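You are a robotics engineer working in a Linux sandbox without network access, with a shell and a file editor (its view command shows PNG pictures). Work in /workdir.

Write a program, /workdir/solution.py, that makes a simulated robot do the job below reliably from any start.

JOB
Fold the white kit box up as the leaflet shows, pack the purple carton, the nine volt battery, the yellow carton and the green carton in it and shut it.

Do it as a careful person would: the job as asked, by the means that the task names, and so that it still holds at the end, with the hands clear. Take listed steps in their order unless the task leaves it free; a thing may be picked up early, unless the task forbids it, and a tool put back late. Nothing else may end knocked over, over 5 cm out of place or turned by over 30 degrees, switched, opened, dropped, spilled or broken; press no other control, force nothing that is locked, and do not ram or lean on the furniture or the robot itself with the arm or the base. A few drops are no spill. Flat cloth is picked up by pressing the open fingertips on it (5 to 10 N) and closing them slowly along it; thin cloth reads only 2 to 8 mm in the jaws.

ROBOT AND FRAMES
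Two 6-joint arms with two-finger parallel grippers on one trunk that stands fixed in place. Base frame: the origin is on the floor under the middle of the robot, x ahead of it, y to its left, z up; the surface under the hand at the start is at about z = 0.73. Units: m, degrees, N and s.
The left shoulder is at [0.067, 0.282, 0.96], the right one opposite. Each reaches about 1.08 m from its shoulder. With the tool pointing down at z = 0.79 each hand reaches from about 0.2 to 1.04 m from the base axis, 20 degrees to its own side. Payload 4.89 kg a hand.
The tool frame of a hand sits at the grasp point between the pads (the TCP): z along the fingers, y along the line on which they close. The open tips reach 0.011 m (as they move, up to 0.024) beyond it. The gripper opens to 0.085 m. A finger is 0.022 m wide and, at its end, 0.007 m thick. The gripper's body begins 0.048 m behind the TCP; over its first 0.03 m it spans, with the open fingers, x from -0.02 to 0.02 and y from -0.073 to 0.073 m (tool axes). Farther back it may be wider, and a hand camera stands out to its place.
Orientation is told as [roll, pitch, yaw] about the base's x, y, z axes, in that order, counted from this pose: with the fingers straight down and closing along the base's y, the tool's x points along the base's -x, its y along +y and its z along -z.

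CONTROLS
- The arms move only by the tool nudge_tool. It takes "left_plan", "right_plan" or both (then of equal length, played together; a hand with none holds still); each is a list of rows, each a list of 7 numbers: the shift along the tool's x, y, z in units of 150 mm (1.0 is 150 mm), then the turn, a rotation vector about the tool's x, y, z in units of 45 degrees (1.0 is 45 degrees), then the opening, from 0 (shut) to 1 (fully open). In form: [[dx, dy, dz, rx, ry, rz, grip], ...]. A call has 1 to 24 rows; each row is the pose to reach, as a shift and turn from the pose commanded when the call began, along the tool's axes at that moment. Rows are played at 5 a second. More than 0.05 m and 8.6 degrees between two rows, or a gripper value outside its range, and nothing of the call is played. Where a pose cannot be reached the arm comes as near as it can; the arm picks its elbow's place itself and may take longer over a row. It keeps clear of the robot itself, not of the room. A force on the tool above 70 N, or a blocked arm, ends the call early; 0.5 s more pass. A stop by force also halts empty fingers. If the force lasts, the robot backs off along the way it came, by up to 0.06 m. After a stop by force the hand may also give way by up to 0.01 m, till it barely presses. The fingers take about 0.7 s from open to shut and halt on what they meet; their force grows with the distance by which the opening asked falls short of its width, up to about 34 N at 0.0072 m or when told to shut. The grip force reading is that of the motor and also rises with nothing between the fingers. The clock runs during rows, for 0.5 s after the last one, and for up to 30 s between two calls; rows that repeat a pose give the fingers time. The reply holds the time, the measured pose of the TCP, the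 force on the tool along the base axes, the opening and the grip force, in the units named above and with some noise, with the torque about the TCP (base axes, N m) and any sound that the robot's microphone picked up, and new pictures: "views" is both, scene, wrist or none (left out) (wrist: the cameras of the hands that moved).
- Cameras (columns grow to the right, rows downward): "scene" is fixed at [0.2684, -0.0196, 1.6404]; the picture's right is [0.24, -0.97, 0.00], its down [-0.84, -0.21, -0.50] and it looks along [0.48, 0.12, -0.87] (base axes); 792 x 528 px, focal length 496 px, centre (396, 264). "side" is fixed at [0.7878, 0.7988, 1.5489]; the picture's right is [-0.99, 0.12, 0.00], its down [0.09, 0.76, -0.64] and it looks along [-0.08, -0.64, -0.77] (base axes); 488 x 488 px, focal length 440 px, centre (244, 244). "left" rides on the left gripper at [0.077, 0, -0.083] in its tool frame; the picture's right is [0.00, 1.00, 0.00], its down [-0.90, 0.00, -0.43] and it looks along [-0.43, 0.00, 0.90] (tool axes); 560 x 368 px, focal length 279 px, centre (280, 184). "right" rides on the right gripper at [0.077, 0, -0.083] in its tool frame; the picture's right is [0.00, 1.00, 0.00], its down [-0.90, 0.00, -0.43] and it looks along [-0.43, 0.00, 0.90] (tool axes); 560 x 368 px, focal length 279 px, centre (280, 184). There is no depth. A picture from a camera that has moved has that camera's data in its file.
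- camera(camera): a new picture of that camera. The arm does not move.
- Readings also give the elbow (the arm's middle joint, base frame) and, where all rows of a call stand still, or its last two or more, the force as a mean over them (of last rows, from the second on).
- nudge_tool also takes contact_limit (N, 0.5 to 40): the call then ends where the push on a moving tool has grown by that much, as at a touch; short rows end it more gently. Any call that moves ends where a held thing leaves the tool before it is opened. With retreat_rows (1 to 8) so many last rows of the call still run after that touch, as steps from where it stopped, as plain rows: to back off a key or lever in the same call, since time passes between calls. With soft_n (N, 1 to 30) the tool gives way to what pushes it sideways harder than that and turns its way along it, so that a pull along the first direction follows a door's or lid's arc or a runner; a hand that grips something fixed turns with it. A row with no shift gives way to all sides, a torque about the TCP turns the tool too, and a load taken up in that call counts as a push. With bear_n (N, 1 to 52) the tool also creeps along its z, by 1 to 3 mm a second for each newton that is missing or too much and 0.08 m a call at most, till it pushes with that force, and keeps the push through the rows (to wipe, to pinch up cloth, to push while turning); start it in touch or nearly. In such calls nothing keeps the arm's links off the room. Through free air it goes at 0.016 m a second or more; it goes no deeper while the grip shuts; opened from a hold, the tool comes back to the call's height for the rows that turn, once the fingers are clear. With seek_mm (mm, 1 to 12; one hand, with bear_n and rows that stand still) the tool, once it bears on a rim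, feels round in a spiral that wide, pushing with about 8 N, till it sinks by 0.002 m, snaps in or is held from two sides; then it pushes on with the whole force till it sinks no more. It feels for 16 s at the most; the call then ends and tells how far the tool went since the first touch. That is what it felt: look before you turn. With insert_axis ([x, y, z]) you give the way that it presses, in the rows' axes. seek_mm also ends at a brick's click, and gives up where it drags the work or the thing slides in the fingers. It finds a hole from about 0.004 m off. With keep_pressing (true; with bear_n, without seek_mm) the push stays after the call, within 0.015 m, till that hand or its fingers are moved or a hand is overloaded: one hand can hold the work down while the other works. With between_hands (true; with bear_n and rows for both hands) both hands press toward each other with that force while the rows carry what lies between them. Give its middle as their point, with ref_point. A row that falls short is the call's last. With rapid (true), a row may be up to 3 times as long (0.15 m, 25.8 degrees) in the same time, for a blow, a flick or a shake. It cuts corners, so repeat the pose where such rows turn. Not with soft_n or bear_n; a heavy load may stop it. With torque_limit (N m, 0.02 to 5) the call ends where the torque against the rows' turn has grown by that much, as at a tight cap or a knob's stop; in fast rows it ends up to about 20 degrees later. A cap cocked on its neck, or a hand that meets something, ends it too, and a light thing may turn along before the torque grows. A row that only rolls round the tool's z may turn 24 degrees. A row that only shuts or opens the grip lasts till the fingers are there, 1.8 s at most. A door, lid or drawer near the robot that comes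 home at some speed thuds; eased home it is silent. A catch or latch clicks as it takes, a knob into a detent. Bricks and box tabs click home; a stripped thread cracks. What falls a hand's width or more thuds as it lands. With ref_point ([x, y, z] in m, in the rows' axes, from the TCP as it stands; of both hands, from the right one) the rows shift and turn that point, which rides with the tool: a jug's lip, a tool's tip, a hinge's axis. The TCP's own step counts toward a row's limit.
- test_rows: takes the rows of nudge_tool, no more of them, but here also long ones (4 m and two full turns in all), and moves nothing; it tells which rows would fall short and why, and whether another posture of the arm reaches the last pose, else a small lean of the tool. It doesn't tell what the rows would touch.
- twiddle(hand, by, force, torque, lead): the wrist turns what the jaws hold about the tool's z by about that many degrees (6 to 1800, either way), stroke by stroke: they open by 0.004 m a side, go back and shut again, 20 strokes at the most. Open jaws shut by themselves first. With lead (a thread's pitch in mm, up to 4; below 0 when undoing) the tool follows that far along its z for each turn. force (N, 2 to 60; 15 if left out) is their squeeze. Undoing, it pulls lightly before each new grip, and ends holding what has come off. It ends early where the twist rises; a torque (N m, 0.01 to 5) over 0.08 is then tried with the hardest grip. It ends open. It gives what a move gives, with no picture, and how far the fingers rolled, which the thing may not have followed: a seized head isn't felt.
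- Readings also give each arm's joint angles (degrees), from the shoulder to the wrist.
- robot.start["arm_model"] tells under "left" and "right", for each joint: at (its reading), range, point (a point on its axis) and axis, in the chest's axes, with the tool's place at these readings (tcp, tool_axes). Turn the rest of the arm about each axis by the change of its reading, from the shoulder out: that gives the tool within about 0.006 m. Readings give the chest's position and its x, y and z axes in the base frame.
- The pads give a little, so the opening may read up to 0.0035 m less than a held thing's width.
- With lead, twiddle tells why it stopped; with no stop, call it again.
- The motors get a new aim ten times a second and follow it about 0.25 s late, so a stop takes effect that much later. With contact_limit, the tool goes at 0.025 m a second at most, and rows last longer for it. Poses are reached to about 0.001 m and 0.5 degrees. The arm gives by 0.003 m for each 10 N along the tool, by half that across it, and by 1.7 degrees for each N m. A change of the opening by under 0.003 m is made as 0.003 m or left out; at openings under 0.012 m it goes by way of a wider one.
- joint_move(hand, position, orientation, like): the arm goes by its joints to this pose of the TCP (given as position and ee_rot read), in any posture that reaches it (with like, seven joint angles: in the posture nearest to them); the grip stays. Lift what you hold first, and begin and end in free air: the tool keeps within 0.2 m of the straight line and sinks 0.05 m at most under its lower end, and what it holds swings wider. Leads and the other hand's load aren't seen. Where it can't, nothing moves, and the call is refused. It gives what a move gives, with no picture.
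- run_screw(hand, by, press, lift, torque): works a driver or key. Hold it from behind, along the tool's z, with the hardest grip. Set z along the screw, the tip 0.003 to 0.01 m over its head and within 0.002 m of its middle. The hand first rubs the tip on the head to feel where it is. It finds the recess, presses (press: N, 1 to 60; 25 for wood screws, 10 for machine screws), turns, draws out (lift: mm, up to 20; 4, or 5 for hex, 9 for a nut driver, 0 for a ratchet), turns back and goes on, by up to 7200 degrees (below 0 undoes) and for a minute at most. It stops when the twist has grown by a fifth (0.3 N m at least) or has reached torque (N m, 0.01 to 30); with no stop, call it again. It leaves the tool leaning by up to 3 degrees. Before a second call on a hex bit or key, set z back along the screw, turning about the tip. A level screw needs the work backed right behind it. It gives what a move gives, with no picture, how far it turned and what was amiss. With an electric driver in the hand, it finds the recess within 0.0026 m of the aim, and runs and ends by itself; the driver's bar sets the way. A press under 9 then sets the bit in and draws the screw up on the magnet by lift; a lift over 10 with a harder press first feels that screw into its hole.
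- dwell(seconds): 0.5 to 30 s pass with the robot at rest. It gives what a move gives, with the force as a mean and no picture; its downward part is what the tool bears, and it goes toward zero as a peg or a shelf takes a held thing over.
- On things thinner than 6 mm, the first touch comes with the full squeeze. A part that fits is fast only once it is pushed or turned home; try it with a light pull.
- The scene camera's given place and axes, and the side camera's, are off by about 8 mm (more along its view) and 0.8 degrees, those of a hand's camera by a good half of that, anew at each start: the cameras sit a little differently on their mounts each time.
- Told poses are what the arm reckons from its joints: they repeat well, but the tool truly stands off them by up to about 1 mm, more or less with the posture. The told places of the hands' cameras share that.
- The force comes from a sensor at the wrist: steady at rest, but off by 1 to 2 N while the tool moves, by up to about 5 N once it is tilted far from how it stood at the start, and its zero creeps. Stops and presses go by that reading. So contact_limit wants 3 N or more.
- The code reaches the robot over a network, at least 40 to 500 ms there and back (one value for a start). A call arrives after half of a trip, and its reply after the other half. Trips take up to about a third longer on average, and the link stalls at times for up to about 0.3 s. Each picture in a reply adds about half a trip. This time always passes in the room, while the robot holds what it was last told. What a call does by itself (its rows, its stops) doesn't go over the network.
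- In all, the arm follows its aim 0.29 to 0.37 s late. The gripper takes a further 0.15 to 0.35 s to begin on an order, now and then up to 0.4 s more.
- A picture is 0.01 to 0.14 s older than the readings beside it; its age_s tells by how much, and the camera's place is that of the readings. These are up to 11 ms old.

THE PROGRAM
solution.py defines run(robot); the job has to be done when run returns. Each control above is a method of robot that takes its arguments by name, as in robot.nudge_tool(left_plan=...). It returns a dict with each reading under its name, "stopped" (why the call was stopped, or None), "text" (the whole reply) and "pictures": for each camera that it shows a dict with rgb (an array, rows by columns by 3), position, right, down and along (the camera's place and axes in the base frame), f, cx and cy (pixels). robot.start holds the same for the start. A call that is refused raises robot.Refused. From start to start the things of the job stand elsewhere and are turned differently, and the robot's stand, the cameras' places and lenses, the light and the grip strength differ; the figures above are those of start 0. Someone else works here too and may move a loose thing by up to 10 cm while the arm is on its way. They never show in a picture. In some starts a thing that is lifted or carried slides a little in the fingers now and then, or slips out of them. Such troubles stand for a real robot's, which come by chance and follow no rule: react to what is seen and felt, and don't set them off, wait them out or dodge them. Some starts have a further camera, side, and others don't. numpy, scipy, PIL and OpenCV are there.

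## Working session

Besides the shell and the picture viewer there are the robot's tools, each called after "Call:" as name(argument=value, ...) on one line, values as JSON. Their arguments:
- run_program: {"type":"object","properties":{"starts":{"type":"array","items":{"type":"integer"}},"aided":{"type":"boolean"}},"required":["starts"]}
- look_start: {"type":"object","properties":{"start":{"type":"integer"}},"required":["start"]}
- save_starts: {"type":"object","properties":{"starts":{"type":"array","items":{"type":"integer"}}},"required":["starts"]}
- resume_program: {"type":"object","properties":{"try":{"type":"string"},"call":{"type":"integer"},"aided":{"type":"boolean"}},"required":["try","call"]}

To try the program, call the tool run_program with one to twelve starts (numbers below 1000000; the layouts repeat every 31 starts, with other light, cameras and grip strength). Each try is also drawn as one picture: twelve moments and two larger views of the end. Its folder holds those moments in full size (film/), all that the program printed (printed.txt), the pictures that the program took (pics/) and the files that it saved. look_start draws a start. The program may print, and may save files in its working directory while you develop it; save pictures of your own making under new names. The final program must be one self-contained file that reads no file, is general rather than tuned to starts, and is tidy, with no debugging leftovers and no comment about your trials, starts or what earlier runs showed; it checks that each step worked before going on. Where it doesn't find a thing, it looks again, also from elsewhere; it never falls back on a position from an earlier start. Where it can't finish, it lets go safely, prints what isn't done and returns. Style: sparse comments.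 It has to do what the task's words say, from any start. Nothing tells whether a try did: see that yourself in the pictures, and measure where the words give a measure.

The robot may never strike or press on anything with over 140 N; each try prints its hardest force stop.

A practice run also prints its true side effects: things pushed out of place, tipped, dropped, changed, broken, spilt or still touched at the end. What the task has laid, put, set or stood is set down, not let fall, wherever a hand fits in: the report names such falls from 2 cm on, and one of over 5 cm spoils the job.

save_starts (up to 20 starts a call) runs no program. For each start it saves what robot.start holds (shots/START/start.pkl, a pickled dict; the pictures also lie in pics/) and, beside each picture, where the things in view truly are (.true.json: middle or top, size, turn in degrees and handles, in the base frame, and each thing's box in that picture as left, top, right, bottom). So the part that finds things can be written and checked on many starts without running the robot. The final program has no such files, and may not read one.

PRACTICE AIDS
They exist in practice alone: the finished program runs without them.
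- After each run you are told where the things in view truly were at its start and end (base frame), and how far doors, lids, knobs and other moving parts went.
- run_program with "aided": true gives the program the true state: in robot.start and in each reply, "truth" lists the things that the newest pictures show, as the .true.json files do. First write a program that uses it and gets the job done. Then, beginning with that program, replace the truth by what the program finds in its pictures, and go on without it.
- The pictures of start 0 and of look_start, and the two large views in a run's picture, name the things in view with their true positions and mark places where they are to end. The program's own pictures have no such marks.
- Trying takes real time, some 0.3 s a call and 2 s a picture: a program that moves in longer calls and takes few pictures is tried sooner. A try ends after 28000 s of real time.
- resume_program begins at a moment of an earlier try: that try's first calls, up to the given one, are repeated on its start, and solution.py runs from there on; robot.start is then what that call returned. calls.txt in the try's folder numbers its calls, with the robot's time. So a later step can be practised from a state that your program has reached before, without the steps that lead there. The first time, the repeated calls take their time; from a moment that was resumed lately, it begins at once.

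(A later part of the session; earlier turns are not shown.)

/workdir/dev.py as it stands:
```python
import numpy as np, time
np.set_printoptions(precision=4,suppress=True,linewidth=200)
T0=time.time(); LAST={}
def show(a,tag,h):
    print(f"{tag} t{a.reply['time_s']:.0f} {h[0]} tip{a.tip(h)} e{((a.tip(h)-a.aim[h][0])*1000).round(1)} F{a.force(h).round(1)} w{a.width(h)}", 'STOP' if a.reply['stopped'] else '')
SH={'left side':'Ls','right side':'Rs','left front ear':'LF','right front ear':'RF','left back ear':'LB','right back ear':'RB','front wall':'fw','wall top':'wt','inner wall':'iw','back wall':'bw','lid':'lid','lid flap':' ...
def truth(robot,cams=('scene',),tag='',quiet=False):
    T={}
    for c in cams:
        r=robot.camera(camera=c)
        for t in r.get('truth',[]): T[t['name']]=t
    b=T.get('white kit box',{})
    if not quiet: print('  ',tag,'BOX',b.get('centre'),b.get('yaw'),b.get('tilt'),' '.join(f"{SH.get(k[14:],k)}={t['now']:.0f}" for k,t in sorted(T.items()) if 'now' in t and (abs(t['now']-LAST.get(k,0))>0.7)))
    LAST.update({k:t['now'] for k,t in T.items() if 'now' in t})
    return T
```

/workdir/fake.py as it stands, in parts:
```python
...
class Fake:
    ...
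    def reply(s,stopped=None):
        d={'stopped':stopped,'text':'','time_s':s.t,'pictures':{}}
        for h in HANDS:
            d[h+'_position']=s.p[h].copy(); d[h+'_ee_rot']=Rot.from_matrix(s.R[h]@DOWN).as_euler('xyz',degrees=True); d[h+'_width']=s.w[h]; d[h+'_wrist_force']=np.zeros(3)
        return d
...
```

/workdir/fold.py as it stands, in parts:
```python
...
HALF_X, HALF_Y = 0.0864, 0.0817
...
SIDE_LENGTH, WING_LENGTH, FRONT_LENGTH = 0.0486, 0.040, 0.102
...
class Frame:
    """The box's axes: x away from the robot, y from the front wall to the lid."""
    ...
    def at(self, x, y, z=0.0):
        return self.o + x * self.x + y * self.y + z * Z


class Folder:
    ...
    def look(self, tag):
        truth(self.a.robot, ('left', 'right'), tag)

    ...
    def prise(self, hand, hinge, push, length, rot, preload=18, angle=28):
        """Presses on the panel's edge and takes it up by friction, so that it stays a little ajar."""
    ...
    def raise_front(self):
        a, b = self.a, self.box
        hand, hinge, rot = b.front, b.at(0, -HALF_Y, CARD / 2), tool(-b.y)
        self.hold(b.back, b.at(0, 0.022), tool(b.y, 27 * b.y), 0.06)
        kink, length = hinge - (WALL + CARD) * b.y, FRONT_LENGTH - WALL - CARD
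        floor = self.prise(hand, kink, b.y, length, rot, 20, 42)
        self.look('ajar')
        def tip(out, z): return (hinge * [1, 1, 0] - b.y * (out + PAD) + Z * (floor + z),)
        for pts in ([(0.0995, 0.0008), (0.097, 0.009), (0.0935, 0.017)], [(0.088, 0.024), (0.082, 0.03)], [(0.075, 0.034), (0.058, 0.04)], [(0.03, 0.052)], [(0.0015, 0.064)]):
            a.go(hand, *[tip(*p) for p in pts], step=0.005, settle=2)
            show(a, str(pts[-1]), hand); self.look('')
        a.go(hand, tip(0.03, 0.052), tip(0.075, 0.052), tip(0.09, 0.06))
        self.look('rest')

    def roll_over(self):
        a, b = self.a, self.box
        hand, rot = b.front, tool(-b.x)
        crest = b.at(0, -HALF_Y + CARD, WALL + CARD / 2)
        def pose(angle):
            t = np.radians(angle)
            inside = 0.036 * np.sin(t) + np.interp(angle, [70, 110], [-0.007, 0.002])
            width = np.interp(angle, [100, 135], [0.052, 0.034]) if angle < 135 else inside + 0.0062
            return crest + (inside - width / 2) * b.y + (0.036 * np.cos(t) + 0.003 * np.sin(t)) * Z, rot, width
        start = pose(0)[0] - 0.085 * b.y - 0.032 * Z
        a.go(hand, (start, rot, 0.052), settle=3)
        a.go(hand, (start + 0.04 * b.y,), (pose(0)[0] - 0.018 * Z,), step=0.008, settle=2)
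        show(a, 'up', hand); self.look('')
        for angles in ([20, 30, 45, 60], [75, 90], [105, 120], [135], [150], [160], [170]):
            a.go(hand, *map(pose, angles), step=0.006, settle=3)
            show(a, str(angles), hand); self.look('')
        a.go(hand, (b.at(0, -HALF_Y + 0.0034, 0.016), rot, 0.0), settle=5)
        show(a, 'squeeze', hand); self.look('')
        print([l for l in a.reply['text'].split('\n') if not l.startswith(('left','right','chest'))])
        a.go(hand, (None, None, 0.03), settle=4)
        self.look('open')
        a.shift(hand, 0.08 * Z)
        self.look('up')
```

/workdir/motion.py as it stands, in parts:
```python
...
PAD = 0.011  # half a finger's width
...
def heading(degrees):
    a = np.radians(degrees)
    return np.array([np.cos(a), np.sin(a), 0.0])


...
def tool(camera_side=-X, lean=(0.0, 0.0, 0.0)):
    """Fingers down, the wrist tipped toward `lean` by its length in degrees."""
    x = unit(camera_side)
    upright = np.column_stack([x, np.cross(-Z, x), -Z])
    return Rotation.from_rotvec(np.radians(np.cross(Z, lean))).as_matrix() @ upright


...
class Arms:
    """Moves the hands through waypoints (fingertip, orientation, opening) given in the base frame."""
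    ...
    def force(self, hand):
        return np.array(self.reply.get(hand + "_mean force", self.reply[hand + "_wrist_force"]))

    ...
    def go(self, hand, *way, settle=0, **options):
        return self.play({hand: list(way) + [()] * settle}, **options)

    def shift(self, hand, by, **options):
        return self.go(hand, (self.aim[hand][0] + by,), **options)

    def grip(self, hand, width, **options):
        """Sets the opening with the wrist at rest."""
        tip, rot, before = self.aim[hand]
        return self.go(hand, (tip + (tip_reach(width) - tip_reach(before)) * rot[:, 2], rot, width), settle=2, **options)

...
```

Call:
resume_program(try="017_start14", call=96, aided=true)

```text
start 14: the program ran to its end; ended at 255 s after 90 calls; force stops 0; side effects: kit box is still touched; picture: runs/020_start14/film.png
truly, at the start (base frame, m): white kit box middle [0.783, -0.067, 0.731], turned 0.0 degrees; purple carton middle [0.755, 0.301, 0.738], turned 124.0 degrees; white kit box inside top [0.783, -0.065, 0.733], turned 0.0 degrees; nine volt battery middle [0.935, 0.329, 0.739], turned -139.0 degrees; yellow carton middle [0.729, -0.305, 0.74], turned 39.0 degrees; green carton middle [0.946, -0.368, 0.739], turned 58.0 degrees; white kit box left lid wing middle [0.683, 0.143, 0.731], turned to 0.0 degrees (shut 90.0, open 0.0); white kit box lid flap middle [0.784, 0.235, 0.731], turned to 0.0 degrees (shut 90.0, open 0.0); white kit box lid middle [0.783, 0.139, 0.731], turned to 0.0 degrees (shut 90.0, open 0.0); white kit box left back ear middle [0.673, 0.039, 0.731], turned to 0.0 degrees (shut 90.0, open 0.0); white kit box inner wall middle [0.783, -0.227, 0.731], turned to 0.0 degrees (shut 90.0,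 open 0.0); white kit box wall top middle [0.783, -0.2, 0.731], turned to -0.0 degrees (shut 90.0, open 0.0); white kit box back wall middle [0.783, 0.039, 0.731], turned to -0.0 degrees (shut 90.0, open 0.0); white kit box left front ear middle [0.672, -0.174, 0.731], turned to -0.0 degrees (shut 90.0, open 0.0); white kit box front wall middle [0.783, -0.173, 0.731], turned to -0.0 degrees (shut 90.0, open 0.0); white kit box right lid wing middle [0.884, 0.142, 0.731], turned to 0.0 degrees (shut 90.0, open 0.0)
truly, at the end (base frame, m): white kit box middle [0.728, -0.069, 0.731], turned 0.0 degrees; purple carton middle [0.755, 0.301, 0.738], turned 124.0 degrees; white kit box inside top [0.728, -0.067, 0.733], turned 0.0 degrees; nine volt battery middle [0.935, 0.329, 0.739], turned -139.0 degrees; yellow carton middle [0.8, -0.386, 0.74], turned 41.0 degrees; green carton middle [0.946, -0.368, 0.739], turned 58.0 degrees; white kit box back wall middle [0.727, 0.037, 0.731], turned to 0.0 degrees (shut 90.0, open 0.0); white kit box right back ear middle [0.796, 0.011, 0.763], turned to 87.1 degrees (shut 90.0, open 0.0); white kit box left back ear middle [0.659, 0.015, 0.762], turned to 76.6 degrees (shut 90.0, open 0.0); white kit box inner wall middle [0.729, -0.207, 0.777], turned to 48.9 degrees (shut 90.0, open 0.0); white kit box left side middle [0.634, -0.07, 0.755], turned to 72.3 degrees (shut 90.0, open 0.0); white kit box right side middle [0.823, -0.068, 0.754], turned to 70.5 degrees (shut 90.0, open 0.0); white kit box wall top middle [0.729, -0.197, 0.753], turned to 0.5 degrees (shut 90.0, open 0.0); white kit box left front ear middle [0.662, -0.151, 0.763], turned to 83.2 degrees (shut 90.0, open 0.0); white kit box right front ear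 middle [0.796, -0.151, 0.764], turned to 80.8 degrees (shut 90.0, open 0.0); white kit box front wall middle [0.729, -0.172, 0.742], turned to 24.7 degrees (shut 90.0, open 0.0)
truly, parts that move: white kit box left lid wing turns from 90 (shut) to 0 (open) degrees: 0 at the start, 0 to 0 on the way, 0 at the end; white kit box lid flap turns from 90 (shut) to 0 (open) degrees: 0 at the start, 0 to 0 on the way, 0 at the end; white kit box lid turns from 90 (shut) to 0 (open) degrees: 0 at the start, 0 to 0 on the way, -0 at the end; white kit box left back ear turns from 90 (shut) to 0 (open) degrees: 0 at the start, 0 to 76.6 on the way, 76.6 at the end; white kit box inner wall turns from 90 (shut) to 0 (open) degrees: 0 at the start, 0 to 88.3 on the way, 48.9 at the end; white kit box wall top turns from 90 (shut) to 0 (open) degrees: -0 at the start, -0 to 14.2 on the way, 0.5 at the end; white kit box back wall turns from 90 (shut) to 0 (open) degrees: -0 at the start, -0 to -0 on the way, 0 at the end; white kit box left front ear turns from 90 (shut) to 0 (open) degrees: -0 at the start, -0 to 83.2 on the way, 83.2 at the end
0.3] F[  0.4 -17.2   3.1] w0.0 
in t203 r tip[ 0.7308 -0.2623  0.7304] e[ 1.6 -7.1  0.3] F[  0.2 -17.8   3.1] w0.0 
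in t205 r tip[ 0.7312 -0.2619  0.7306] e[ 2.  -7.5  0.5] F[  1.8 -18.8   2.8] w0.0 
edge 0.04447864862637959 0.05099999999999999
lifted t207 r tip[ 0.7309 -0.252   0.7593] e[ 1.9 -8.1  2.6] F[ -0.7 -20.7   9. ] w0.0 
   lifted BOX [0.727, -0.068, 0.731] 1.0 0 iw=22 LB=77 RB=87 wt=14
   ajar BOX [0.727, -0.068, 0.731] 1.0 0 iw=7 wt=0
(0.0935, 0.017) t212 r tip[ 0.7304 -0.259   0.747 ] e[ 1.1 -1.9 -0.4] F[ 0.1 -6.   0.1] w0.0 
    BOX [0.727, -0.068, 0.731] 1.0 0 fw=3 iw=10 wt=4
(0.082, 0.03) t214 r tip[ 0.7301 -0.2505  0.7617] e[ 1.1 -4.9  1.3] F[ -1.2 -13.3   5.2] w0.0 
    BOX [0.727, -0.068, 0.731] 1.0 0 fw=-0 iw=26 wt=14
(0.058, 0.04) t217 r tip[ 0.7293 -0.2225  0.7697] e[ 0.7 -0.8 -0.7] F[-0.3 -3.5  1.4] w0.0 
    BOX [0.727, -0.068, 0.731] 1.0 0 fw=5 iw=63 wt=13
(0.03, 0.052) t220 r tip[ 0.7291 -0.195   0.782 ] e[ 0.9 -1.4 -0.4] F[ 0.8 -4.1  0.4] w0.0 
    BOX [0.727, -0.068, 0.731] 1.0 0 fw=23 iw=86
(0.0015, 0.064) t222 r tip[ 0.7281 -0.166   0.7943] e[ 0.5 -0.8 -0.1] F[ 0.2 -2.7  1.3] w0.0 
    BOX [0.727, -0.068, 0.731] 1.0 0 fw=48 iw=88 wt=11
   rest BOX [0.727, -0.068, 0.731] 1.0 0 fw=19 iw=49 wt=1
up t232 r tip[ 0.7287 -0.1827  0.7967] e[ 0.8 -0.  -0.8] F[ 0.3 -2.4  0.8] w0.053 
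    BOX [0.728, -0.068, 0.731] 1.0 0 fw=55 iw=81 wt=8
[20, 30, 45, 60] t236 r tip[ 0.7278 -0.1513  0.7995] e[ 0.4  0.2 -0.6] F[ 0.1 -0.5  0.1] w0.0527 
    BOX [0.728, -0.068, 0.731] 1.0 0 fw=25 iw=49 wt=0
[75, 90] t238 r tip[ 0.7275 -0.1419  0.782 ] e[ 0.3  0.3 -0.5] F[ 0.2  0.  -0.1] w0.0527 
    BOX [0.728, -0.068, 0.731] 1.0 0 
[105, 120] t240 r tip[ 0.728  -0.1372  0.7636] e[ 0.9  0.2 -0.5] F[0.  0.1 0.1] w0.0422 
    BOX [0.728, -0.069, 0.731] 0.0 0 
[135] t242 r tip[ 0.728  -0.1391  0.7551] e[ 0.8 -0.  -1.1] F[0.1 0.2 0. ] w0.034 
    BOX [0.728, -0.069, 0.731] 0.0 0 
[150] t244 r tip[ 0.7279 -0.1421  0.7491] e[ 0.6  0.7 -0.8] F[0.1 0.1 0. ] w0.0258 
    BOX [0.728, -0.069, 0.731] 0.0 0 
[160] t246 r tip[ 0.7284 -0.1449  0.7459] e[ 1.1  0.7 -0.8] F[-0.2  0.1  0. ] w0.0201 
    BOX [0.728, -0.069, 0.731] 0.0 0 
[170] t248 r tip[ 0.7283 -0.1487  0.7438] e[ 1.  -0.  -0.8] F[0.3 0.1 0. ] w0.0139 
    BOX [0.728, -0.069, 0.731] 0.0 0 
squeeze t250 r tip[ 0.7282 -0.1491  0.7448] e[ 0.9  0.2 -1.2] F[ 0.2  0.  -0.1] w0.0 
    BOX [0.728, -0.069, 0.731] 0.0 0 
['time_s: 250.3']
   open BOX [0.728, -0.069, 0.731] 0.0 0 
   up BOX [0.728, -0.069, 0.731] 0.0 0
```

```bash
cd /workdir; head -32 runs/020_start14/printed.txt | cut -c1-130
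```

```text
yellow [0.729, -0.305, 0.74] 39.0 [ 0.6203 -0.3601  0.8306]
yellow [0.729, -0.305, 0.74] 39.0 [ 0.7293 -0.3048  0.8102]
yellow [0.718, -0.362, 0.74] 41.0 [ 0.729  -0.3054  0.77  ]
yellow [0.718, -0.362, 0.74] 41.0 [ 0.7177 -0.3624  0.7705]
0.036 0.0364 0.1
0.033 0.0357 6.2
0.03 0.0357 14.0
carry t174 r tip[ 0.8004 -0.3854  0.7424] e[ 0.4 -0.4  0.4] F[ 0.5  0.  -0.1] w0.0357 
down t176 r tip[ 0.8003 -0.3856  0.7338] e[ 0.3 -0.6  1.8] F[0.4 0.  0.9] w0.0357 
    BOX [0.726, -0.071, 0.732] 1.0 0 
hold t190 l tip[ 0.7267 -0.0488  0.7373] e[ 0.5 -0.3 -0.8] F[-1.6  0.5 22.1] w0.0626 
table t196 r tip[ 0.7286 -0.273   0.7304] e[0. 0. 0.] F[1.1 0.3 1.7] w0.0 STOP
in t198 r tip[ 0.7298 -0.2647  0.7303] e[0.5 0.  0.2] F[-0.5 -0.2  1.6] w0.0 
in t199 r tip[ 0.7302 -0.2639  0.7305] e[ 0.9 -3.2  0.4] F[-2.6 -8.6  3.8] w0.0 
in t201 r tip[ 0.7309 -0.2634  0.7303] e[ 1.7 -6.   0.2] F[ -1.  -15.4   3.5] w0.0 
in t202 r tip[ 0.7307 -0.2626  0.7304] e[ 1.5 -6.5  0.3] F[  0.4 -17.2   3.1] w0.0 
in t203 r tip[ 0.7308 -0.2623  0.7304] e[ 1.6 -7.1  0.3] F[  0.2 -17.8   3.1] w0.0 
in t205 r tip[ 0.7312 -0.2619  0.7306] e[ 2.  -7.5  0.5] F[  1.8 -18.8   2.8] w0.0 
edge 0.04447864862637959 0.05099999999999999
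lifted t207 r tip[ 0.7309 -0.252   0.7593] e[ 1.9 -8.1  2.6] F[ -0.7 -20.7   9. ] w0.0 
   lifted BOX [0.727, -0.068, 0.731] 1.0 0 iw=22 LB=77 RB=87 wt=14
   ajar BOX [0.727, -0.068, 0.731] 1.0 0 iw=7 wt=0
(0.0935, 0.017) t212 r tip[ 0.7304 -0.259   0.747 ] e[ 1.1 -1.9 -0.4] F[ 0.1 -6.   0.1] w0.0 
    BOX [0.727, -0.068, 0.731] 1.0 0 fw=3 iw=10 wt=4
(0.082, 0.03) t214 r tip[ 0.7301 -0.2505  0.7617] e[ 1.1 -4.9  1.3] F[ -1.2 -13.3   5.2] w0.0 
    BOX [0.727, -0.068, 0.731] 1.0 0 fw=-0 iw=26 wt=14
(0.058, 0.04) t217 r tip[ 0.7293 -0.2225  0.7697] e[ 0.7 -0.8 -0.7] F[-0.3 -3.5  1.4] w0.0 
    BOX [0.727, -0.068, 0.731] 1.0 0 fw=5 iw=63 wt=13
(0.03, 0.052) t220 r tip[ 0.7291 -0.195   0.782 ] e[ 0.9 -1.4 -0.4] F[ 0.8 -4.1  0.4] w0.0 
    BOX [0.727, -0.068, 0.731] 1.0 0 fw=23 iw=86
(0.0015, 0.064) t222 r tip[ 0.7281 -0.166   0.7943] e[ 0.5 -0.8 -0.1] F[ 0.2 -2.7  1.3] w0.0 
    BOX [0.727, -0.068, 0.731] 1.0 0 fw=48 iw=88 wt=11
```

```bash
cd /workdir
python3 - <<'EOF'
s=open('fold.py').read()
i=s.index("    def roll_over")
s=s[:i]+'''    def roll_over(self):
        a, b = self.a, self.box
        hand, hinge = b.front, b.at(0, -HALF_Y)
        def pose(inside, height, lean, width):
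            rot = tool(-b.x, -lean * b.y)
            across = rot[:, 1] * np.sign(rot[:, 1] @ b.y)
            return hinge + inside * b.y + height * Z - across * width / 2, rot, width
        a.go(hand, (a.aim[hand][0] + 0.03 * Z,), pose(-0.075, 0.07, 25, 0.045), pose(-0.075, 0.046, 25, 0.045), settle=3)
        for pts in ([(-0.05, 0.046, 25, 0.045), (-0.03, 0.053, 25, 0.045), (-0.015, 0.058, 25, 0.045)], [(0.0, 0.059, 25, 0.045), (0.012, 0.058, 25, 0.045)],
                    [(0.027, 0.052, 25, 0.042)], [(0.029, 0.038, 20, 0.036)], [(0.026, 0.026, 10, 0.029)], [(0.018, 0.018, 3, 0.020)]):
            a.go(hand, *[pose(*p) for p in pts], step=0.006, settle=3)
            show(a, str(pts[-1]), hand); self.look('')
        a.go(hand, (b.at(0, -HALF_Y + 0.0034, 0.016), tool(-b.x), 0.0), settle=5)
        show(a, 'squeeze', hand); self.look('')
        print([l for l in a.reply['text'].split('\\n') if not l.startswith(('left','right','chest'))])
        a.grip(hand, 0.03)
        self.look('open')
        a.shift(hand, 0.08 * Z)
        self.look('up')
'''
open('fold.py','w').write(s)
EOF
cat > solution.py <<'EOF'
import sys; sys.path.insert(0,'/workdir')
from fold import *
def box_from_truth(robot,cams):
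    t=truth(robot,cams)['white kit box']
    return Frame(t['centre'],heading(t['yaw']+90))
def run(robot):
    a=Arms(robot); f=Folder(a,None); h='right'
    f.box=box_from_truth(robot,('left',))
    f.roll_over()
EOF
grep -n " 22[0-9]\.. s" runs/020_start14/calls.txt
```

```text
147:147 222.5 s nudge_tool
148:148 222.6 s camera
149:149 222.7 s camera
150:150 224.3 s nudge_tool
151:151 224.4 s camera
152:152 224.6 s camera
153:153 228.4 s nudge_tool
```

Call:
resume_program(try="020_start14", call=152, aided=true)

```text
start 14: the program ran to its end; ended at 251 s after 29 calls; force stops 0; side effects: kit box is still touched; picture: runs/021_start14/film.png
truly, at the start (base frame, m): white kit box middle [0.783, -0.067, 0.731], turned 0.0 degrees; purple carton middle [0.755, 0.301, 0.738], turned 124.0 degrees; white kit box inside top [0.783, -0.065, 0.733], turned 0.0 degrees; nine volt battery middle [0.935, 0.329, 0.739], turned -139.0 degrees; yellow carton middle [0.729, -0.305, 0.74], turned 39.0 degrees; green carton middle [0.946, -0.368, 0.739], turned 58.0 degrees; white kit box left lid wing middle [0.683, 0.143, 0.731], turned to 0.0 degrees (shut 90.0, open 0.0); white kit box lid flap middle [0.784, 0.235, 0.731], turned to 0.0 degrees (shut 90.0, open 0.0); white kit box lid middle [0.783, 0.139, 0.731], turned to 0.0 degrees (shut 90.0, open 0.0); white kit box left back ear middle [0.673, 0.039, 0.731], turned to 0.0 degrees (shut 90.0, open 0.0); white kit box inner wall middle [0.783, -0.227, 0.731], turned to 0.0 degrees (shut 90.0, open 0.0); white kit box wall top middle [0.783, -0.2, 0.731], turned to -0.0 degrees (shut 90.0, open 0.0); white kit box back wall middle [0.783, 0.039, 0.731], turned to -0.0 degrees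 (shut 90.0, open 0.0); white kit box left front ear middle [0.672, -0.174, 0.731], turned to -0.0 degrees (shut 90.0, open 0.0); white kit box front wall middle [0.783, -0.173, 0.731], turned to -0.0 degrees (shut 90.0, open 0.0); white kit box right lid wing middle [0.884, 0.142, 0.731], turned to 0.0 degrees (shut 90.0, open 0.0)
truly, at the end (base frame, m): white kit box middle [0.728, -0.069, 0.731], turned 1.0 degrees; purple carton middle [0.755, 0.301, 0.738], turned 124.0 degrees; white kit box inside top [0.728, -0.067, 0.733], turned 1.0 degrees; nine volt battery middle [0.935, 0.329, 0.739], turned -139.0 degrees; yellow carton middle [0.8, -0.386, 0.74], turned 41.0 degrees; green carton middle [0.946, -0.368, 0.739], turned 58.0 degrees; white kit box back wall middle [0.727, 0.037, 0.731], turned to 0.0 degrees (shut 90.0, open 0.0); white kit box right back ear middle [0.793, 0.011, 0.761], turned to 87.1 degrees (shut 90.0, open 0.0); white kit box left back ear middle [0.66, 0.015, 0.762], turned to 76.6 degrees (shut 90.0, open 0.0); white kit box inner wall middle [0.729, -0.177, 0.796], turned to 57.6 degrees (shut 90.0, open 0.0); white kit box right side middle [0.82, -0.068, 0.755], turned to 76.3 degrees (shut 90.0, open 0.0); white kit box left side middle [0.635, -0.07, 0.755], turned to 74.2 degrees (shut 90.0, open 0.0); white kit box wall top middle [0.729, -0.183, 0.771], turned to 1.3 degrees (shut 90.0, open 0.0); white kit box front wall middle [0.729, -0.166, 0.75], turned to 50.6 degrees (shut 90.0, open 0.0); white kit box right front ear middle [0.793, -0.148, 0.762], turned to 86.0 degrees (shut 90.0, open 0.0); white kit box left front ear middle [0.664, -0.151, 0.763], turned to 83.3 degrees (shut 90.0, open 0.0)
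truly, parts that move: white kit box left lid wing turns from 90 (shut) to 0 (open) degrees: 0 at the start, 0 to 0 on the way, 0 at the end; white kit box lid flap turns from 90 (shut) to 0 (open) degrees: 0 at the start, 0 to 0 on the way, 0 at the end; white kit box lid turns from 90 (shut) to 0 (open) degrees: 0 at the start, 0 to 0 on the way, -0 at the end; white kit box left back ear turns from 90 (shut) to 0 (open) degrees: 0 at the start, 0 to 76.6 on the way, 76.6 at the end; white kit box inner wall turns from 90 (shut) to 0 (open) degrees: 0 at the start, 0 to 98.9 on the way, 57.6 at the end; white kit box wall top turns from 90 (shut) to 0 (open) degrees: -0 at the start, -0 to 14.2 on the way, 1.3 at the end; white kit box back wall turns from 90 (shut) to 0 (open) degrees: -0 at the start, -0 to -0 on the way, 0 at the end; white kit box left front ear turns from 90 (shut) to 0 (open) degrees: -0 at the start, -0 to 144.2 on the way, 83.3 at the end
    BOX [0.727, -0.068, 0.731] 1.0 0 fw=19 iw=49 LB=77 LF=83 Ls=72 RB=87 RF=81 Rs=70 wt=1
(-0.015, 0.058, 25, 0.045) t233 r tip[ 0.7287 -0.1857  0.7783] e[-0.3 -0.6 -0.2] F[ 1.  -3.4  2.3] w0.0452 
    BOX [0.728, -0.068, 0.731] 1.0 0 fw=40 iw=97 wt=9
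(0.012, 0.058, 25, 0.045) t236 r tip[ 0.7285 -0.1585  0.78  ] e[-0.1 -0.4  1.5] F[-0.4 -4.9  4.1] w0.0473 
    BOX [0.728, -0.068, 0.731] 1.0 0 fw=56 LF=93 RF=96
(0.027, 0.052, 25, 0.042) t238 r tip[ 0.7287 -0.1416  0.7769] e[0.4 0.2 3.8] F[-0.2 -2.8  9.1] w0.0435 
    BOX [0.728, -0.068, 0.731] 1.0 0 fw=76 iw=95 LF=123 Ls=79 RF=126 Rs=78
(0.029, 0.038, 20, 0.036) t240 r tip[ 0.729  -0.1362  0.7732] e[ 0.8  1.4 11.4] F[-5.6 -0.6 24.4] w0.0364 
    BOX [0.728, -0.068, 0.731] 1.0 0 fw=88 LF=144 Ls=91 RF=148 Rs=92
(0.026, 0.026, 10, 0.029) t243 r tip[ 0.7289 -0.1351  0.7761] e[ 0.6  2.9 22.6] F[-10.   -0.8  45.5] w0.034 
    BOX [0.728, -0.068, 0.731] 1.0 0 fw=89 iw=97 wt=6
(0.018, 0.018, 3, 0.02) t245 r tip[ 0.7289 -0.1347  0.7771] e[ 0.6  7.  29.6] F[-14.2   4.5  59.6] w0.0323 
    BOX [0.728, -0.068, 0.731] 1.0 0 iw=98 RF=147 wt=4
squeeze t247 r tip[ 0.7292 -0.1355  0.7782] e[ 0.8 10.8 32.2] F[-14.6  12.   62. ] w0.0323 
    BOX [0.728, -0.069, 0.731] 1.0 0 RF=146
['time_s: 246.9']
   open BOX [0.728, -0.069, 0.731] 1.0 0 fw=89 iw=97 LF=143 RF=145 wt=7
   up BOX [0.728, -0.069, 0.731] 1.0 0 fw=51 iw=58 LF=83 Ls=74 RF=86 Rs=76 wt=1
```

```bash
cd /workdir; python3 - <<'EOF'
s=open('fold.py').read()
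i=s.index("        kink, length = hinge"); j=s.index("    def roll_over")
s=s[:i]+'''        floor = self.prise(hand, hinge - 0.053 * b.y, b.y, FRONT_LENGTH - 0.053, rot, 16, 40)
        self.look('ajar')
        def tip(out, z): return (hinge * [1, 1, 0] - b.y * (out + PAD) + Z * (floor + z),)
        for pts in ([(0.0995, 0.0008), (0.097, 0.009), (0.0935, 0.017)], [(0.089, 0.026), (0.084, 0.035)], [(0.076, 0.047), (0.066, 0.058)], [(0.055, 0.066), (0.043, 0.071)], [(0.015, 0.072)], [(-0.012, 0.072)]):
            a.go(hand, *[tip(*p) for p in pts], step=0.005, settle=2)
            show(a, str(pts[-1]), hand); self.look('')
        a.go(hand, tip(0.08, 0.072))
        self.look('rest')

'''+s[j:]
i=s.index("        a.go(hand, (a.aim[hand][0] + 0.03 * Z,), pose"); j=s.index("        a.go(hand, (b.at(0, -HALF_Y + 0.0034")
s=s[:i]+'''        a.go(hand, pose(-0.085, 0.072, 20, 0.04), settle=3)
        for pts in ([(-0.02, 0.072, 20, 0.04)], [(0.01, 0.073, 20, 0.04)], [(0.02, 0.068, 22, 0.04)],
                    [(0.026, 0.056, 25, 0.038)], [(0.028, 0.047, 25, 0.036)], [(0.029, 0.038, 20, 0.035)], [(0.026, 0.026, 10, 0.029)], [(0.018, 0.018, 3, 0.020)]):
            a.go(hand, *[pose(*p) for p in pts], step=0.006, settle=3)
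            show(a, str(pts[-1]), hand); self.look('')
            if np.linalg.norm(a.force(hand))>30: return
'''+s[j:]
open('fold.py','w').write(s)
EOF
cat > solution.py <<'EOF'
import sys; sys.path.insert(0,'/workdir')
from fold import *
def box_from_truth(robot,cams):
    t=truth(robot,cams)['white kit box']
    return Frame(t['centre'],heading(t['yaw']+90))
def run(robot):
    a=Arms(robot); f=Folder(a,None); h='right'
    f.box=box_from_truth(robot,('scene',))
    f.raise_front()
    f.roll_over()
EOF
grep " 1[78][0-9]\.. s" runs/020_start14/calls.txt
```

```text
111 170.3 s nudge_tool
112 173.8 s nudge_tool
113 175.5 s nudge_tool
114 177.6 s nudge_tool
115 179.0 s nudge_tool
116 181.1 s nudge_tool
117 181.2 s camera
118 186.1 s nudge_tool
119 187.9 s nudge_tool
120 189.9 s nudge_tool
```

Call:
resume_program(try="020_start14", call=117, aided=true)

```text
start 14: the program ran to its end; ended at 246 s after 59 calls; force stops 0; side effects: kit box is still touched; kit box front is still touched; kit box inner is still touched; picture: runs/022_start14/film.png
truly, at the start (base frame, m): white kit box middle [0.783, -0.067, 0.731], turned 0.0 degrees; purple carton middle [0.755, 0.301, 0.738], turned 124.0 degrees; white kit box inside top [0.783, -0.065, 0.733], turned 0.0 degrees; nine volt battery middle [0.935, 0.329, 0.739], turned -139.0 degrees; yellow carton middle [0.729, -0.305, 0.74], turned 39.0 degrees; green carton middle [0.946, -0.368, 0.739], turned 58.0 degrees; white kit box left lid wing middle [0.683, 0.143, 0.731], turned to 0.0 degrees (shut 90.0, open 0.0); white kit box lid flap middle [0.784, 0.235, 0.731], turned to 0.0 degrees (shut 90.0, open 0.0); white kit box lid middle [0.783, 0.139, 0.731], turned to 0.0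 degrees (shut 90.0, open 0.0); white kit box left back ear middle [0.673, 0.039, 0.731], turned to 0.0 degrees (shut 90.0, open 0.0); white kit box inner wall middle [0.783, -0.227, 0.731], turned to 0.0 degrees (shut 90.0, open 0.0); white kit box wall top middle [0.783, -0.2, 0.731], turned to -0.0 degrees (shut 90.0, open 0.0); white kit box back wall middle [0.783, 0.039, 0.731], turned to -0.0 degrees (shut 90.0, open 0.0); white kit box left front ear middle [0.672, -0.174, 0.731], turned to -0.0 degrees (shut 90.0, open 0.0); white kit box front wall middle [0.783, -0.173, 0.731], turned to -0.0 degrees (shut 90.0, open 0.0); white kit box right lid wing middle [0.884, 0.142, 0.731], turned to 0.0 degrees (shut 90.0, open 0.0)
truly, at the end (base frame, m): white kit box middle [0.727, -0.07, 0.731], turned 1.0 degrees; purple carton middle [0.755, 0.301, 0.738], turned 124.0 degrees; white kit box inside top [0.727, -0.069, 0.733], turned 1.0 degrees; nine volt battery middle [0.935, 0.329, 0.739], turned -139.0 degrees; yellow carton middle [0.8, -0.386, 0.74], turned 41.0 degrees; green carton middle [0.946, -0.368, 0.739], turned 58.0 degrees; white kit box wall top middle [0.728, -0.153, 0.78], turned to 81.9 degrees (shut 90.0, open 0.0); white kit box inner wall middle [0.728, -0.127, 0.778], turned to 21.9 degrees (shut 90.0, open 0.0); white kit box front wall middle [0.728, -0.154, 0.756], turned to 84.0 degrees (shut 90.0, open 0.0); white kit box right front ear middle [0.789, -0.133, 0.755], turned to 120.9 degrees (shut 90.0, open 0.0); white kit box left front ear middle [0.668, -0.135, 0.755], turned to 118.9 degrees (shut 90.0, open 0.0); white kit box right back ear middle [0.786, 0.01, 0.755], turned to 87.2 degrees (shut 90.0, open 0.0); white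 kit box back wall middle [0.727, 0.035, 0.731], turned to 0.0 degrees (shut 90.0, open 0.0); white kit box left back ear middle [0.667, 0.014, 0.755], turned to 76.6 degrees (shut 90.0, open 0.0); white kit box left side middle [0.642, -0.071, 0.756], turned to 91.8 degrees (shut 90.0, open 0.0); white kit box right side middle [0.813, -0.069, 0.756], turned to 91.9 degrees (shut 90.0, open 0.0)
truly, parts that move: white kit box left lid wing turns from 90 (shut) to 0 (open) degrees: 0 at the start, 0 to 0 on the way, 0 at the end; white kit box lid flap turns from 90 (shut) to 0 (open) degrees: 0 at the start, 0 to 0 on the way, 0 at the end; white kit box lid turns from 90 (shut) to 0 (open) degrees: 0 at the start, 0 to 0 on the way, -0 at the end; white kit box left back ear turns from 90 (shut) to 0 (open) degrees: 0 at the start, 0 to 76.6 on the way, 76.6 at the end; white kit box inner wall turns from 90 (shut) to 0 (open) degrees: 0 at the start, 0 to 22 on the way, 21.9 at the end; white kit box wall top turns from 90 (shut) to 0 (open) degrees: -0 at the start, -0 to 82.2 on the way, 81.9 at the end; white kit box back wall turns from 90 (shut) to 0 (open) degrees: -0 at the start, -0 to -0 on the way, 0 at the end; white kit box left front ear turns from 90 (shut) to 0 (open) degrees: -0 at the start, -0 to 119 on the way, 118.9 at the end
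   -0.2642  0.7305] e[ 0.7 -5.6  0.6] F[ -0.6 -14.5   3.4] w0.0 
in t202 r tip[ 0.7301 -0.264   0.7305] e[ 0.8 -5.9  0.6] F[ -0.1 -14.6   3.4] w0.0 
edge 0.04546454988958464 0.048999999999999995
lifted t205 r tip[ 0.7303 -0.2557  0.7581] e[ 1.2 -7.2  1.3] F[  0.  -18.    6.3] w0.0 
   lifted BOX [0.727, -0.07, 0.731] 1.0 0 iw=19 LB=77 RB=87 Rs=70 wt=15
   ajar BOX [0.727, -0.07, 0.731] 1.0 0 iw=5 wt=1
(0.0935, 0.017) t209 r tip[ 0.7298 -0.2602  0.7463] e[ 0.5 -3.  -0.9] F[-0.7 -7.7  0.5] w0.0 
    BOX [0.727, -0.07, 0.731] 1.0 0 fw=4 iw=10 wt=7
(0.084, 0.035) t212 r tip[ 0.7299 -0.2509  0.7654] e[ 0.8 -3.2  0.2] F[ 0.6 -8.2  2.2] w0.0 
    BOX [0.727, -0.07, 0.731] 1.0 0 fw=8 iw=19 wt=16
(0.066, 0.058) t214 r tip[ 0.7293 -0.231   0.7867] e[ 0.5 -1.3 -1.5] F[-0.5 -4.3  1.2] w0.0 
    BOX [0.727, -0.07, 0.731] 1.0 0 fw=16 iw=22 wt=30
(0.043, 0.071) t217 r tip[ 0.729  -0.2078  0.7999] e[ 0.6 -1.1 -1.3] F[-0.4 -3.5  1.6] w0.0 
    BOX [0.727, -0.07, 0.731] 1.0 0 fw=26 wt=44
(0.015, 0.072) t220 r tip[ 0.7282 -0.1793  0.8014] e[ 0.3 -0.6 -0.8] F[ 1.  -2.7  1.1] w0.0 
    BOX [0.727, -0.07, 0.731] 1.0 0 fw=36 wt=65
(-0.012, 0.072) t222 r tip[ 0.728  -0.1521  0.8018] e[ 0.6 -0.5 -0.4] F[-0.  -2.1  1.7] w0.0 
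    BOX [0.727, -0.07, 0.731] 1.0 0 fw=56 iw=20 wt=68
   rest BOX [0.727, -0.07, 0.731] 1.0 0 fw=26 iw=10 wt=36
(-0.02, 0.072, 20, 0.04) t232 r tip[ 0.7287 -0.1914  0.7944] e[ 0.6  0.1 -0.8] F[ 0.2 -2.6  2.4] w0.0405 
    BOX [0.727, -0.07, 0.731] 1.0 0 fw=41 iw=17 wt=64
(0.01, 0.073, 20, 0.04) t235 r tip[ 0.7287 -0.1618  0.7956] e[ 1.1 -0.3 -0.6] F[ 0.1 -3.   1.6] w0.0405 
    BOX [0.727, -0.07, 0.731] 1.0 0 fw=62 RF=82 wt=65
(0.02, 0.068, 22, 0.04) t237 r tip[ 0.7284 -0.1517  0.7918] e[ 1.  -0.4  1.3] F[ 0.6 -2.6  4.1] w0.0405 
    BOX [0.727, -0.07, 0.731] 1.0 0 fw=71 LF=92 RF=94
(0.026, 0.056, 25, 0.038) t239 r tip[ 0.7286 -0.1426  0.7821] e[1.4 1.3 4.2] F[ 0.1 -0.8 12.4] w0.0391 
    BOX [0.727, -0.07, 0.731] 1.0 0 fw=80 iw=20 LF=108 Ls=77 RF=111 Rs=76 wt=67
(0.028, 0.047, 25, 0.036) t241 r tip[ 0.7292 -0.1391  0.7766] e[1.9 1.9 7.2] F[-0.6  2.  17.9] w0.0384 
    BOX [0.727, -0.07, 0.731] 1.0 0 fw=84 iw=21 LF=117 Ls=81 RF=120 Rs=81 wt=70
(0.029, 0.038, 20, 0.035) t243 r tip[ 0.7289 -0.1395  0.7716] e[0. 0. 0.] F[-2.3 -1.2 20.7] w0.0367 STOP
    BOX [0.727, -0.07, 0.731] 1.0 0 LF=118 Ls=91 RF=121 Rs=92 wt=82
(0.026, 0.026, 10, 0.029) t246 r tip[ 0.729  -0.1393  0.7731] e[ 1.7  1.7 19.6] F[-9.  -3.7 40.8] w0.0347 
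    BOX [0.727, -0.07, 0.731] 1.0 0 iw=22
```

```bash
cd /workdir; head -14 runs/022_start14/printed.txt | cut -c1-130
```

```text
    BOX [0.726, -0.071, 0.732] 1.0 0 LF=83 Ls=72 RF=81
hold t190 l tip[ 0.7266 -0.048   0.7372] e[ 0.9 -0.1 -1.2] F[-2.1  1.3 22. ] w0.0629 
table t196 r tip[ 0.7289 -0.2723  0.7302] e[0. 0. 0.] F[1.  0.3 1.6] w0.0 STOP
in t198 r tip[ 0.7296 -0.2644  0.7303] e[0.2 0.3 0.4] F[-0.4 -0.4  1.5] w0.0 
in t199 r tip[ 0.7299 -0.2643  0.7304] e[ 0.6 -3.7  0.5] F[ 0.  -8.4  3.3] w0.0 
in t201 r tip[ 0.73   -0.2642  0.7305] e[ 0.7 -5.6  0.6] F[ -0.6 -14.5   3.4] w0.0 
in t202 r tip[ 0.7301 -0.264   0.7305] e[ 0.8 -5.9  0.6] F[ -0.1 -14.6   3.4] w0.0 
edge 0.04546454988958464 0.048999999999999995
lifted t205 r tip[ 0.7303 -0.2557  0.7581] e[ 1.2 -7.2  1.3] F[  0.  -18.    6.3] w0.0 
   lifted BOX [0.727, -0.07, 0.731] 1.0 0 iw=19 LB=77 RB=87 Rs=70 wt=15
   ajar BOX [0.727, -0.07, 0.731] 1.0 0 iw=5 wt=1
(0.0935, 0.017) t209 r tip[ 0.7298 -0.2602  0.7463] e[ 0.5 -3.  -0.9] F[-0.7 -7.7  0.5] w0.0 
    BOX [0.727, -0.07, 0.731] 1.0 0 fw=4 iw=10 wt=7
(0.084, 0.035) t212 r tip[ 0.7299 -0.2509  0.7654] e[ 0.8 -3.2  0.2] F[ 0.6 -8.2  2.2] w0.0 
```

```bash
cd /workdir; cut -c1-200 runs/014_start14/printed.txt | sed "s/'//g; s/right //g"; cut -c1-160 runs/013_start14/printed.txt | sed "s/'//g; s/right //g" | tail -13
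```

```text
165 73.8 e [3.9 0.1 9.2] F [ 6.3 -2.6 14.9] 
 BOX [0.743, -0.069, 0.731] 0.0 0 {side: 150.3, back ear: -40.1, front ear: -40.1}
rest BOX [0.743, -0.069, 0.731] 0.0 0 {side: 86.7, back ear: -22.8, front ear: -22.8}
175 85.3 e [2.6 0.2 9.3] F [ 4.6 -1.9 15.7] 
 BOX [0.743, -0.069, 0.731] 0.0 0 {side: 160.3, back ear: -76.1, front ear: -76.1}
rest BOX [0.743, -0.069, 0.731] 0.0 0 {side: 91.6, back ear: -37.6, front ear: -37.6}
SHORT [right] []
185 96.8 e [0. 0. 0.] F [ 1.4 -4.1 27.4] 
 BOX [0.744, -0.069, 0.731] 0.0 0 {side: 161.5, back ear: -78.9, front ear: -78.9}
SHORT [right] []
rest BOX [0.744, -0.069, 0.731] 0.0 0 {side: 94.8, back ear: -42.2, front ear: -42.2}
ear 105.7 e [ 0.6 -0.4  0.7] F [ 0.4 -1.4 -0.1] 
 BOX [0.744, -0.069, 0.731] 0.0 0 {front ear: 100.1, side: 92.0, back ear: -42.2}
rest BOX [0.744, -0.069, 0.731] 0.0 0 {front ear: 51.2, side: 90.6, back ear: -42.2}
ear 113.0 e [ 0.4 -0.4  0.2] F [-0.2 -0.7 -0.3] 
 BOX [0.744, -0.069, 0.731] 0.0 0 {front ear: 132.3, side: 90.6, back ear: -42.2}
rest BOX [0.744, -0.069, 0.731] 0.0 0 {front ear: 69.6, side: 88.2, back ear: -42.2}
ear 120.4 e [ 0.2 -0.1  0.6] F [-0.1 -0.5 -0.5] 
 BOX [0.744, -0.069, 0.731] 0.0 0 {front ear: 147.3, side: 86.9, back ear: -42.2}
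rest BOX [0.744, -0.069, 0.731] 0.0 0 {front ear: 79.3, side: 86.5, back ear: -42.2}
ear 127.8 e [ 0.2 -0.6  0. ] F [-0.8 -0.2 -0.6] 
 BOX [0.744, -0.069, 0.731] 0.0 0 {front ear: 161.7, side: 85.8, back ear: -42.2}
rest BOX [0.744, -0.069, 0.731] 0.0 0 {front ear: 88.1, side: 85.8, back ear: -42.2}
 BOX [0.743, -0.068, 0.731] 0.0 0 {side: 88.3}
130 39.2 e [0.9 0.3 2.7] F [2.7 0.3 3.4] 
 BOX [0.743, -0.068, 0.731] 0.0 0 {side: 126.3}
rest BOX [0.743, -0.069, 0.731] 0.0 0 {side: 66.2}
150 49.1 e [2.6 0.1 5.1] F [6.  0.4 6.3] 
 BOX [0.743, -0.069, 0.731] 0.0 0 {side: 141.1, back ear: -13.6, front ear: -13.6}
rest BOX [0.743, -0.069, 0.731] 0.0 0 {side: 78.6, back ear: -0.9, front ear: -0.9}
165 57.5 e [0. 0. 0.] F [ 4.6 -0.3  1.1] STOP
 BOX [0.743, -0.069, 0.731] 0.0 0 {side: 138.8, back ear: -10.9, front ear: -10.9}
rest BOX [0.743, -0.069, 0.731] 0.0 0 {side: 81.1, back ear: -5.3, front ear: -5.3}
178 65.5 e [0. 0. 0.] F [4.9 0.1 2.6] STOP
 BOX [0.743, -0.069, 0.731] 0.0 0 {side: 141.5, back ear: -16.9, front ear: -17.0}
rest BOX [0.743, -0.069, 0.731] 0.0 0 {side: 83.4, back ear: -10.0, front ear: -10.0}
```

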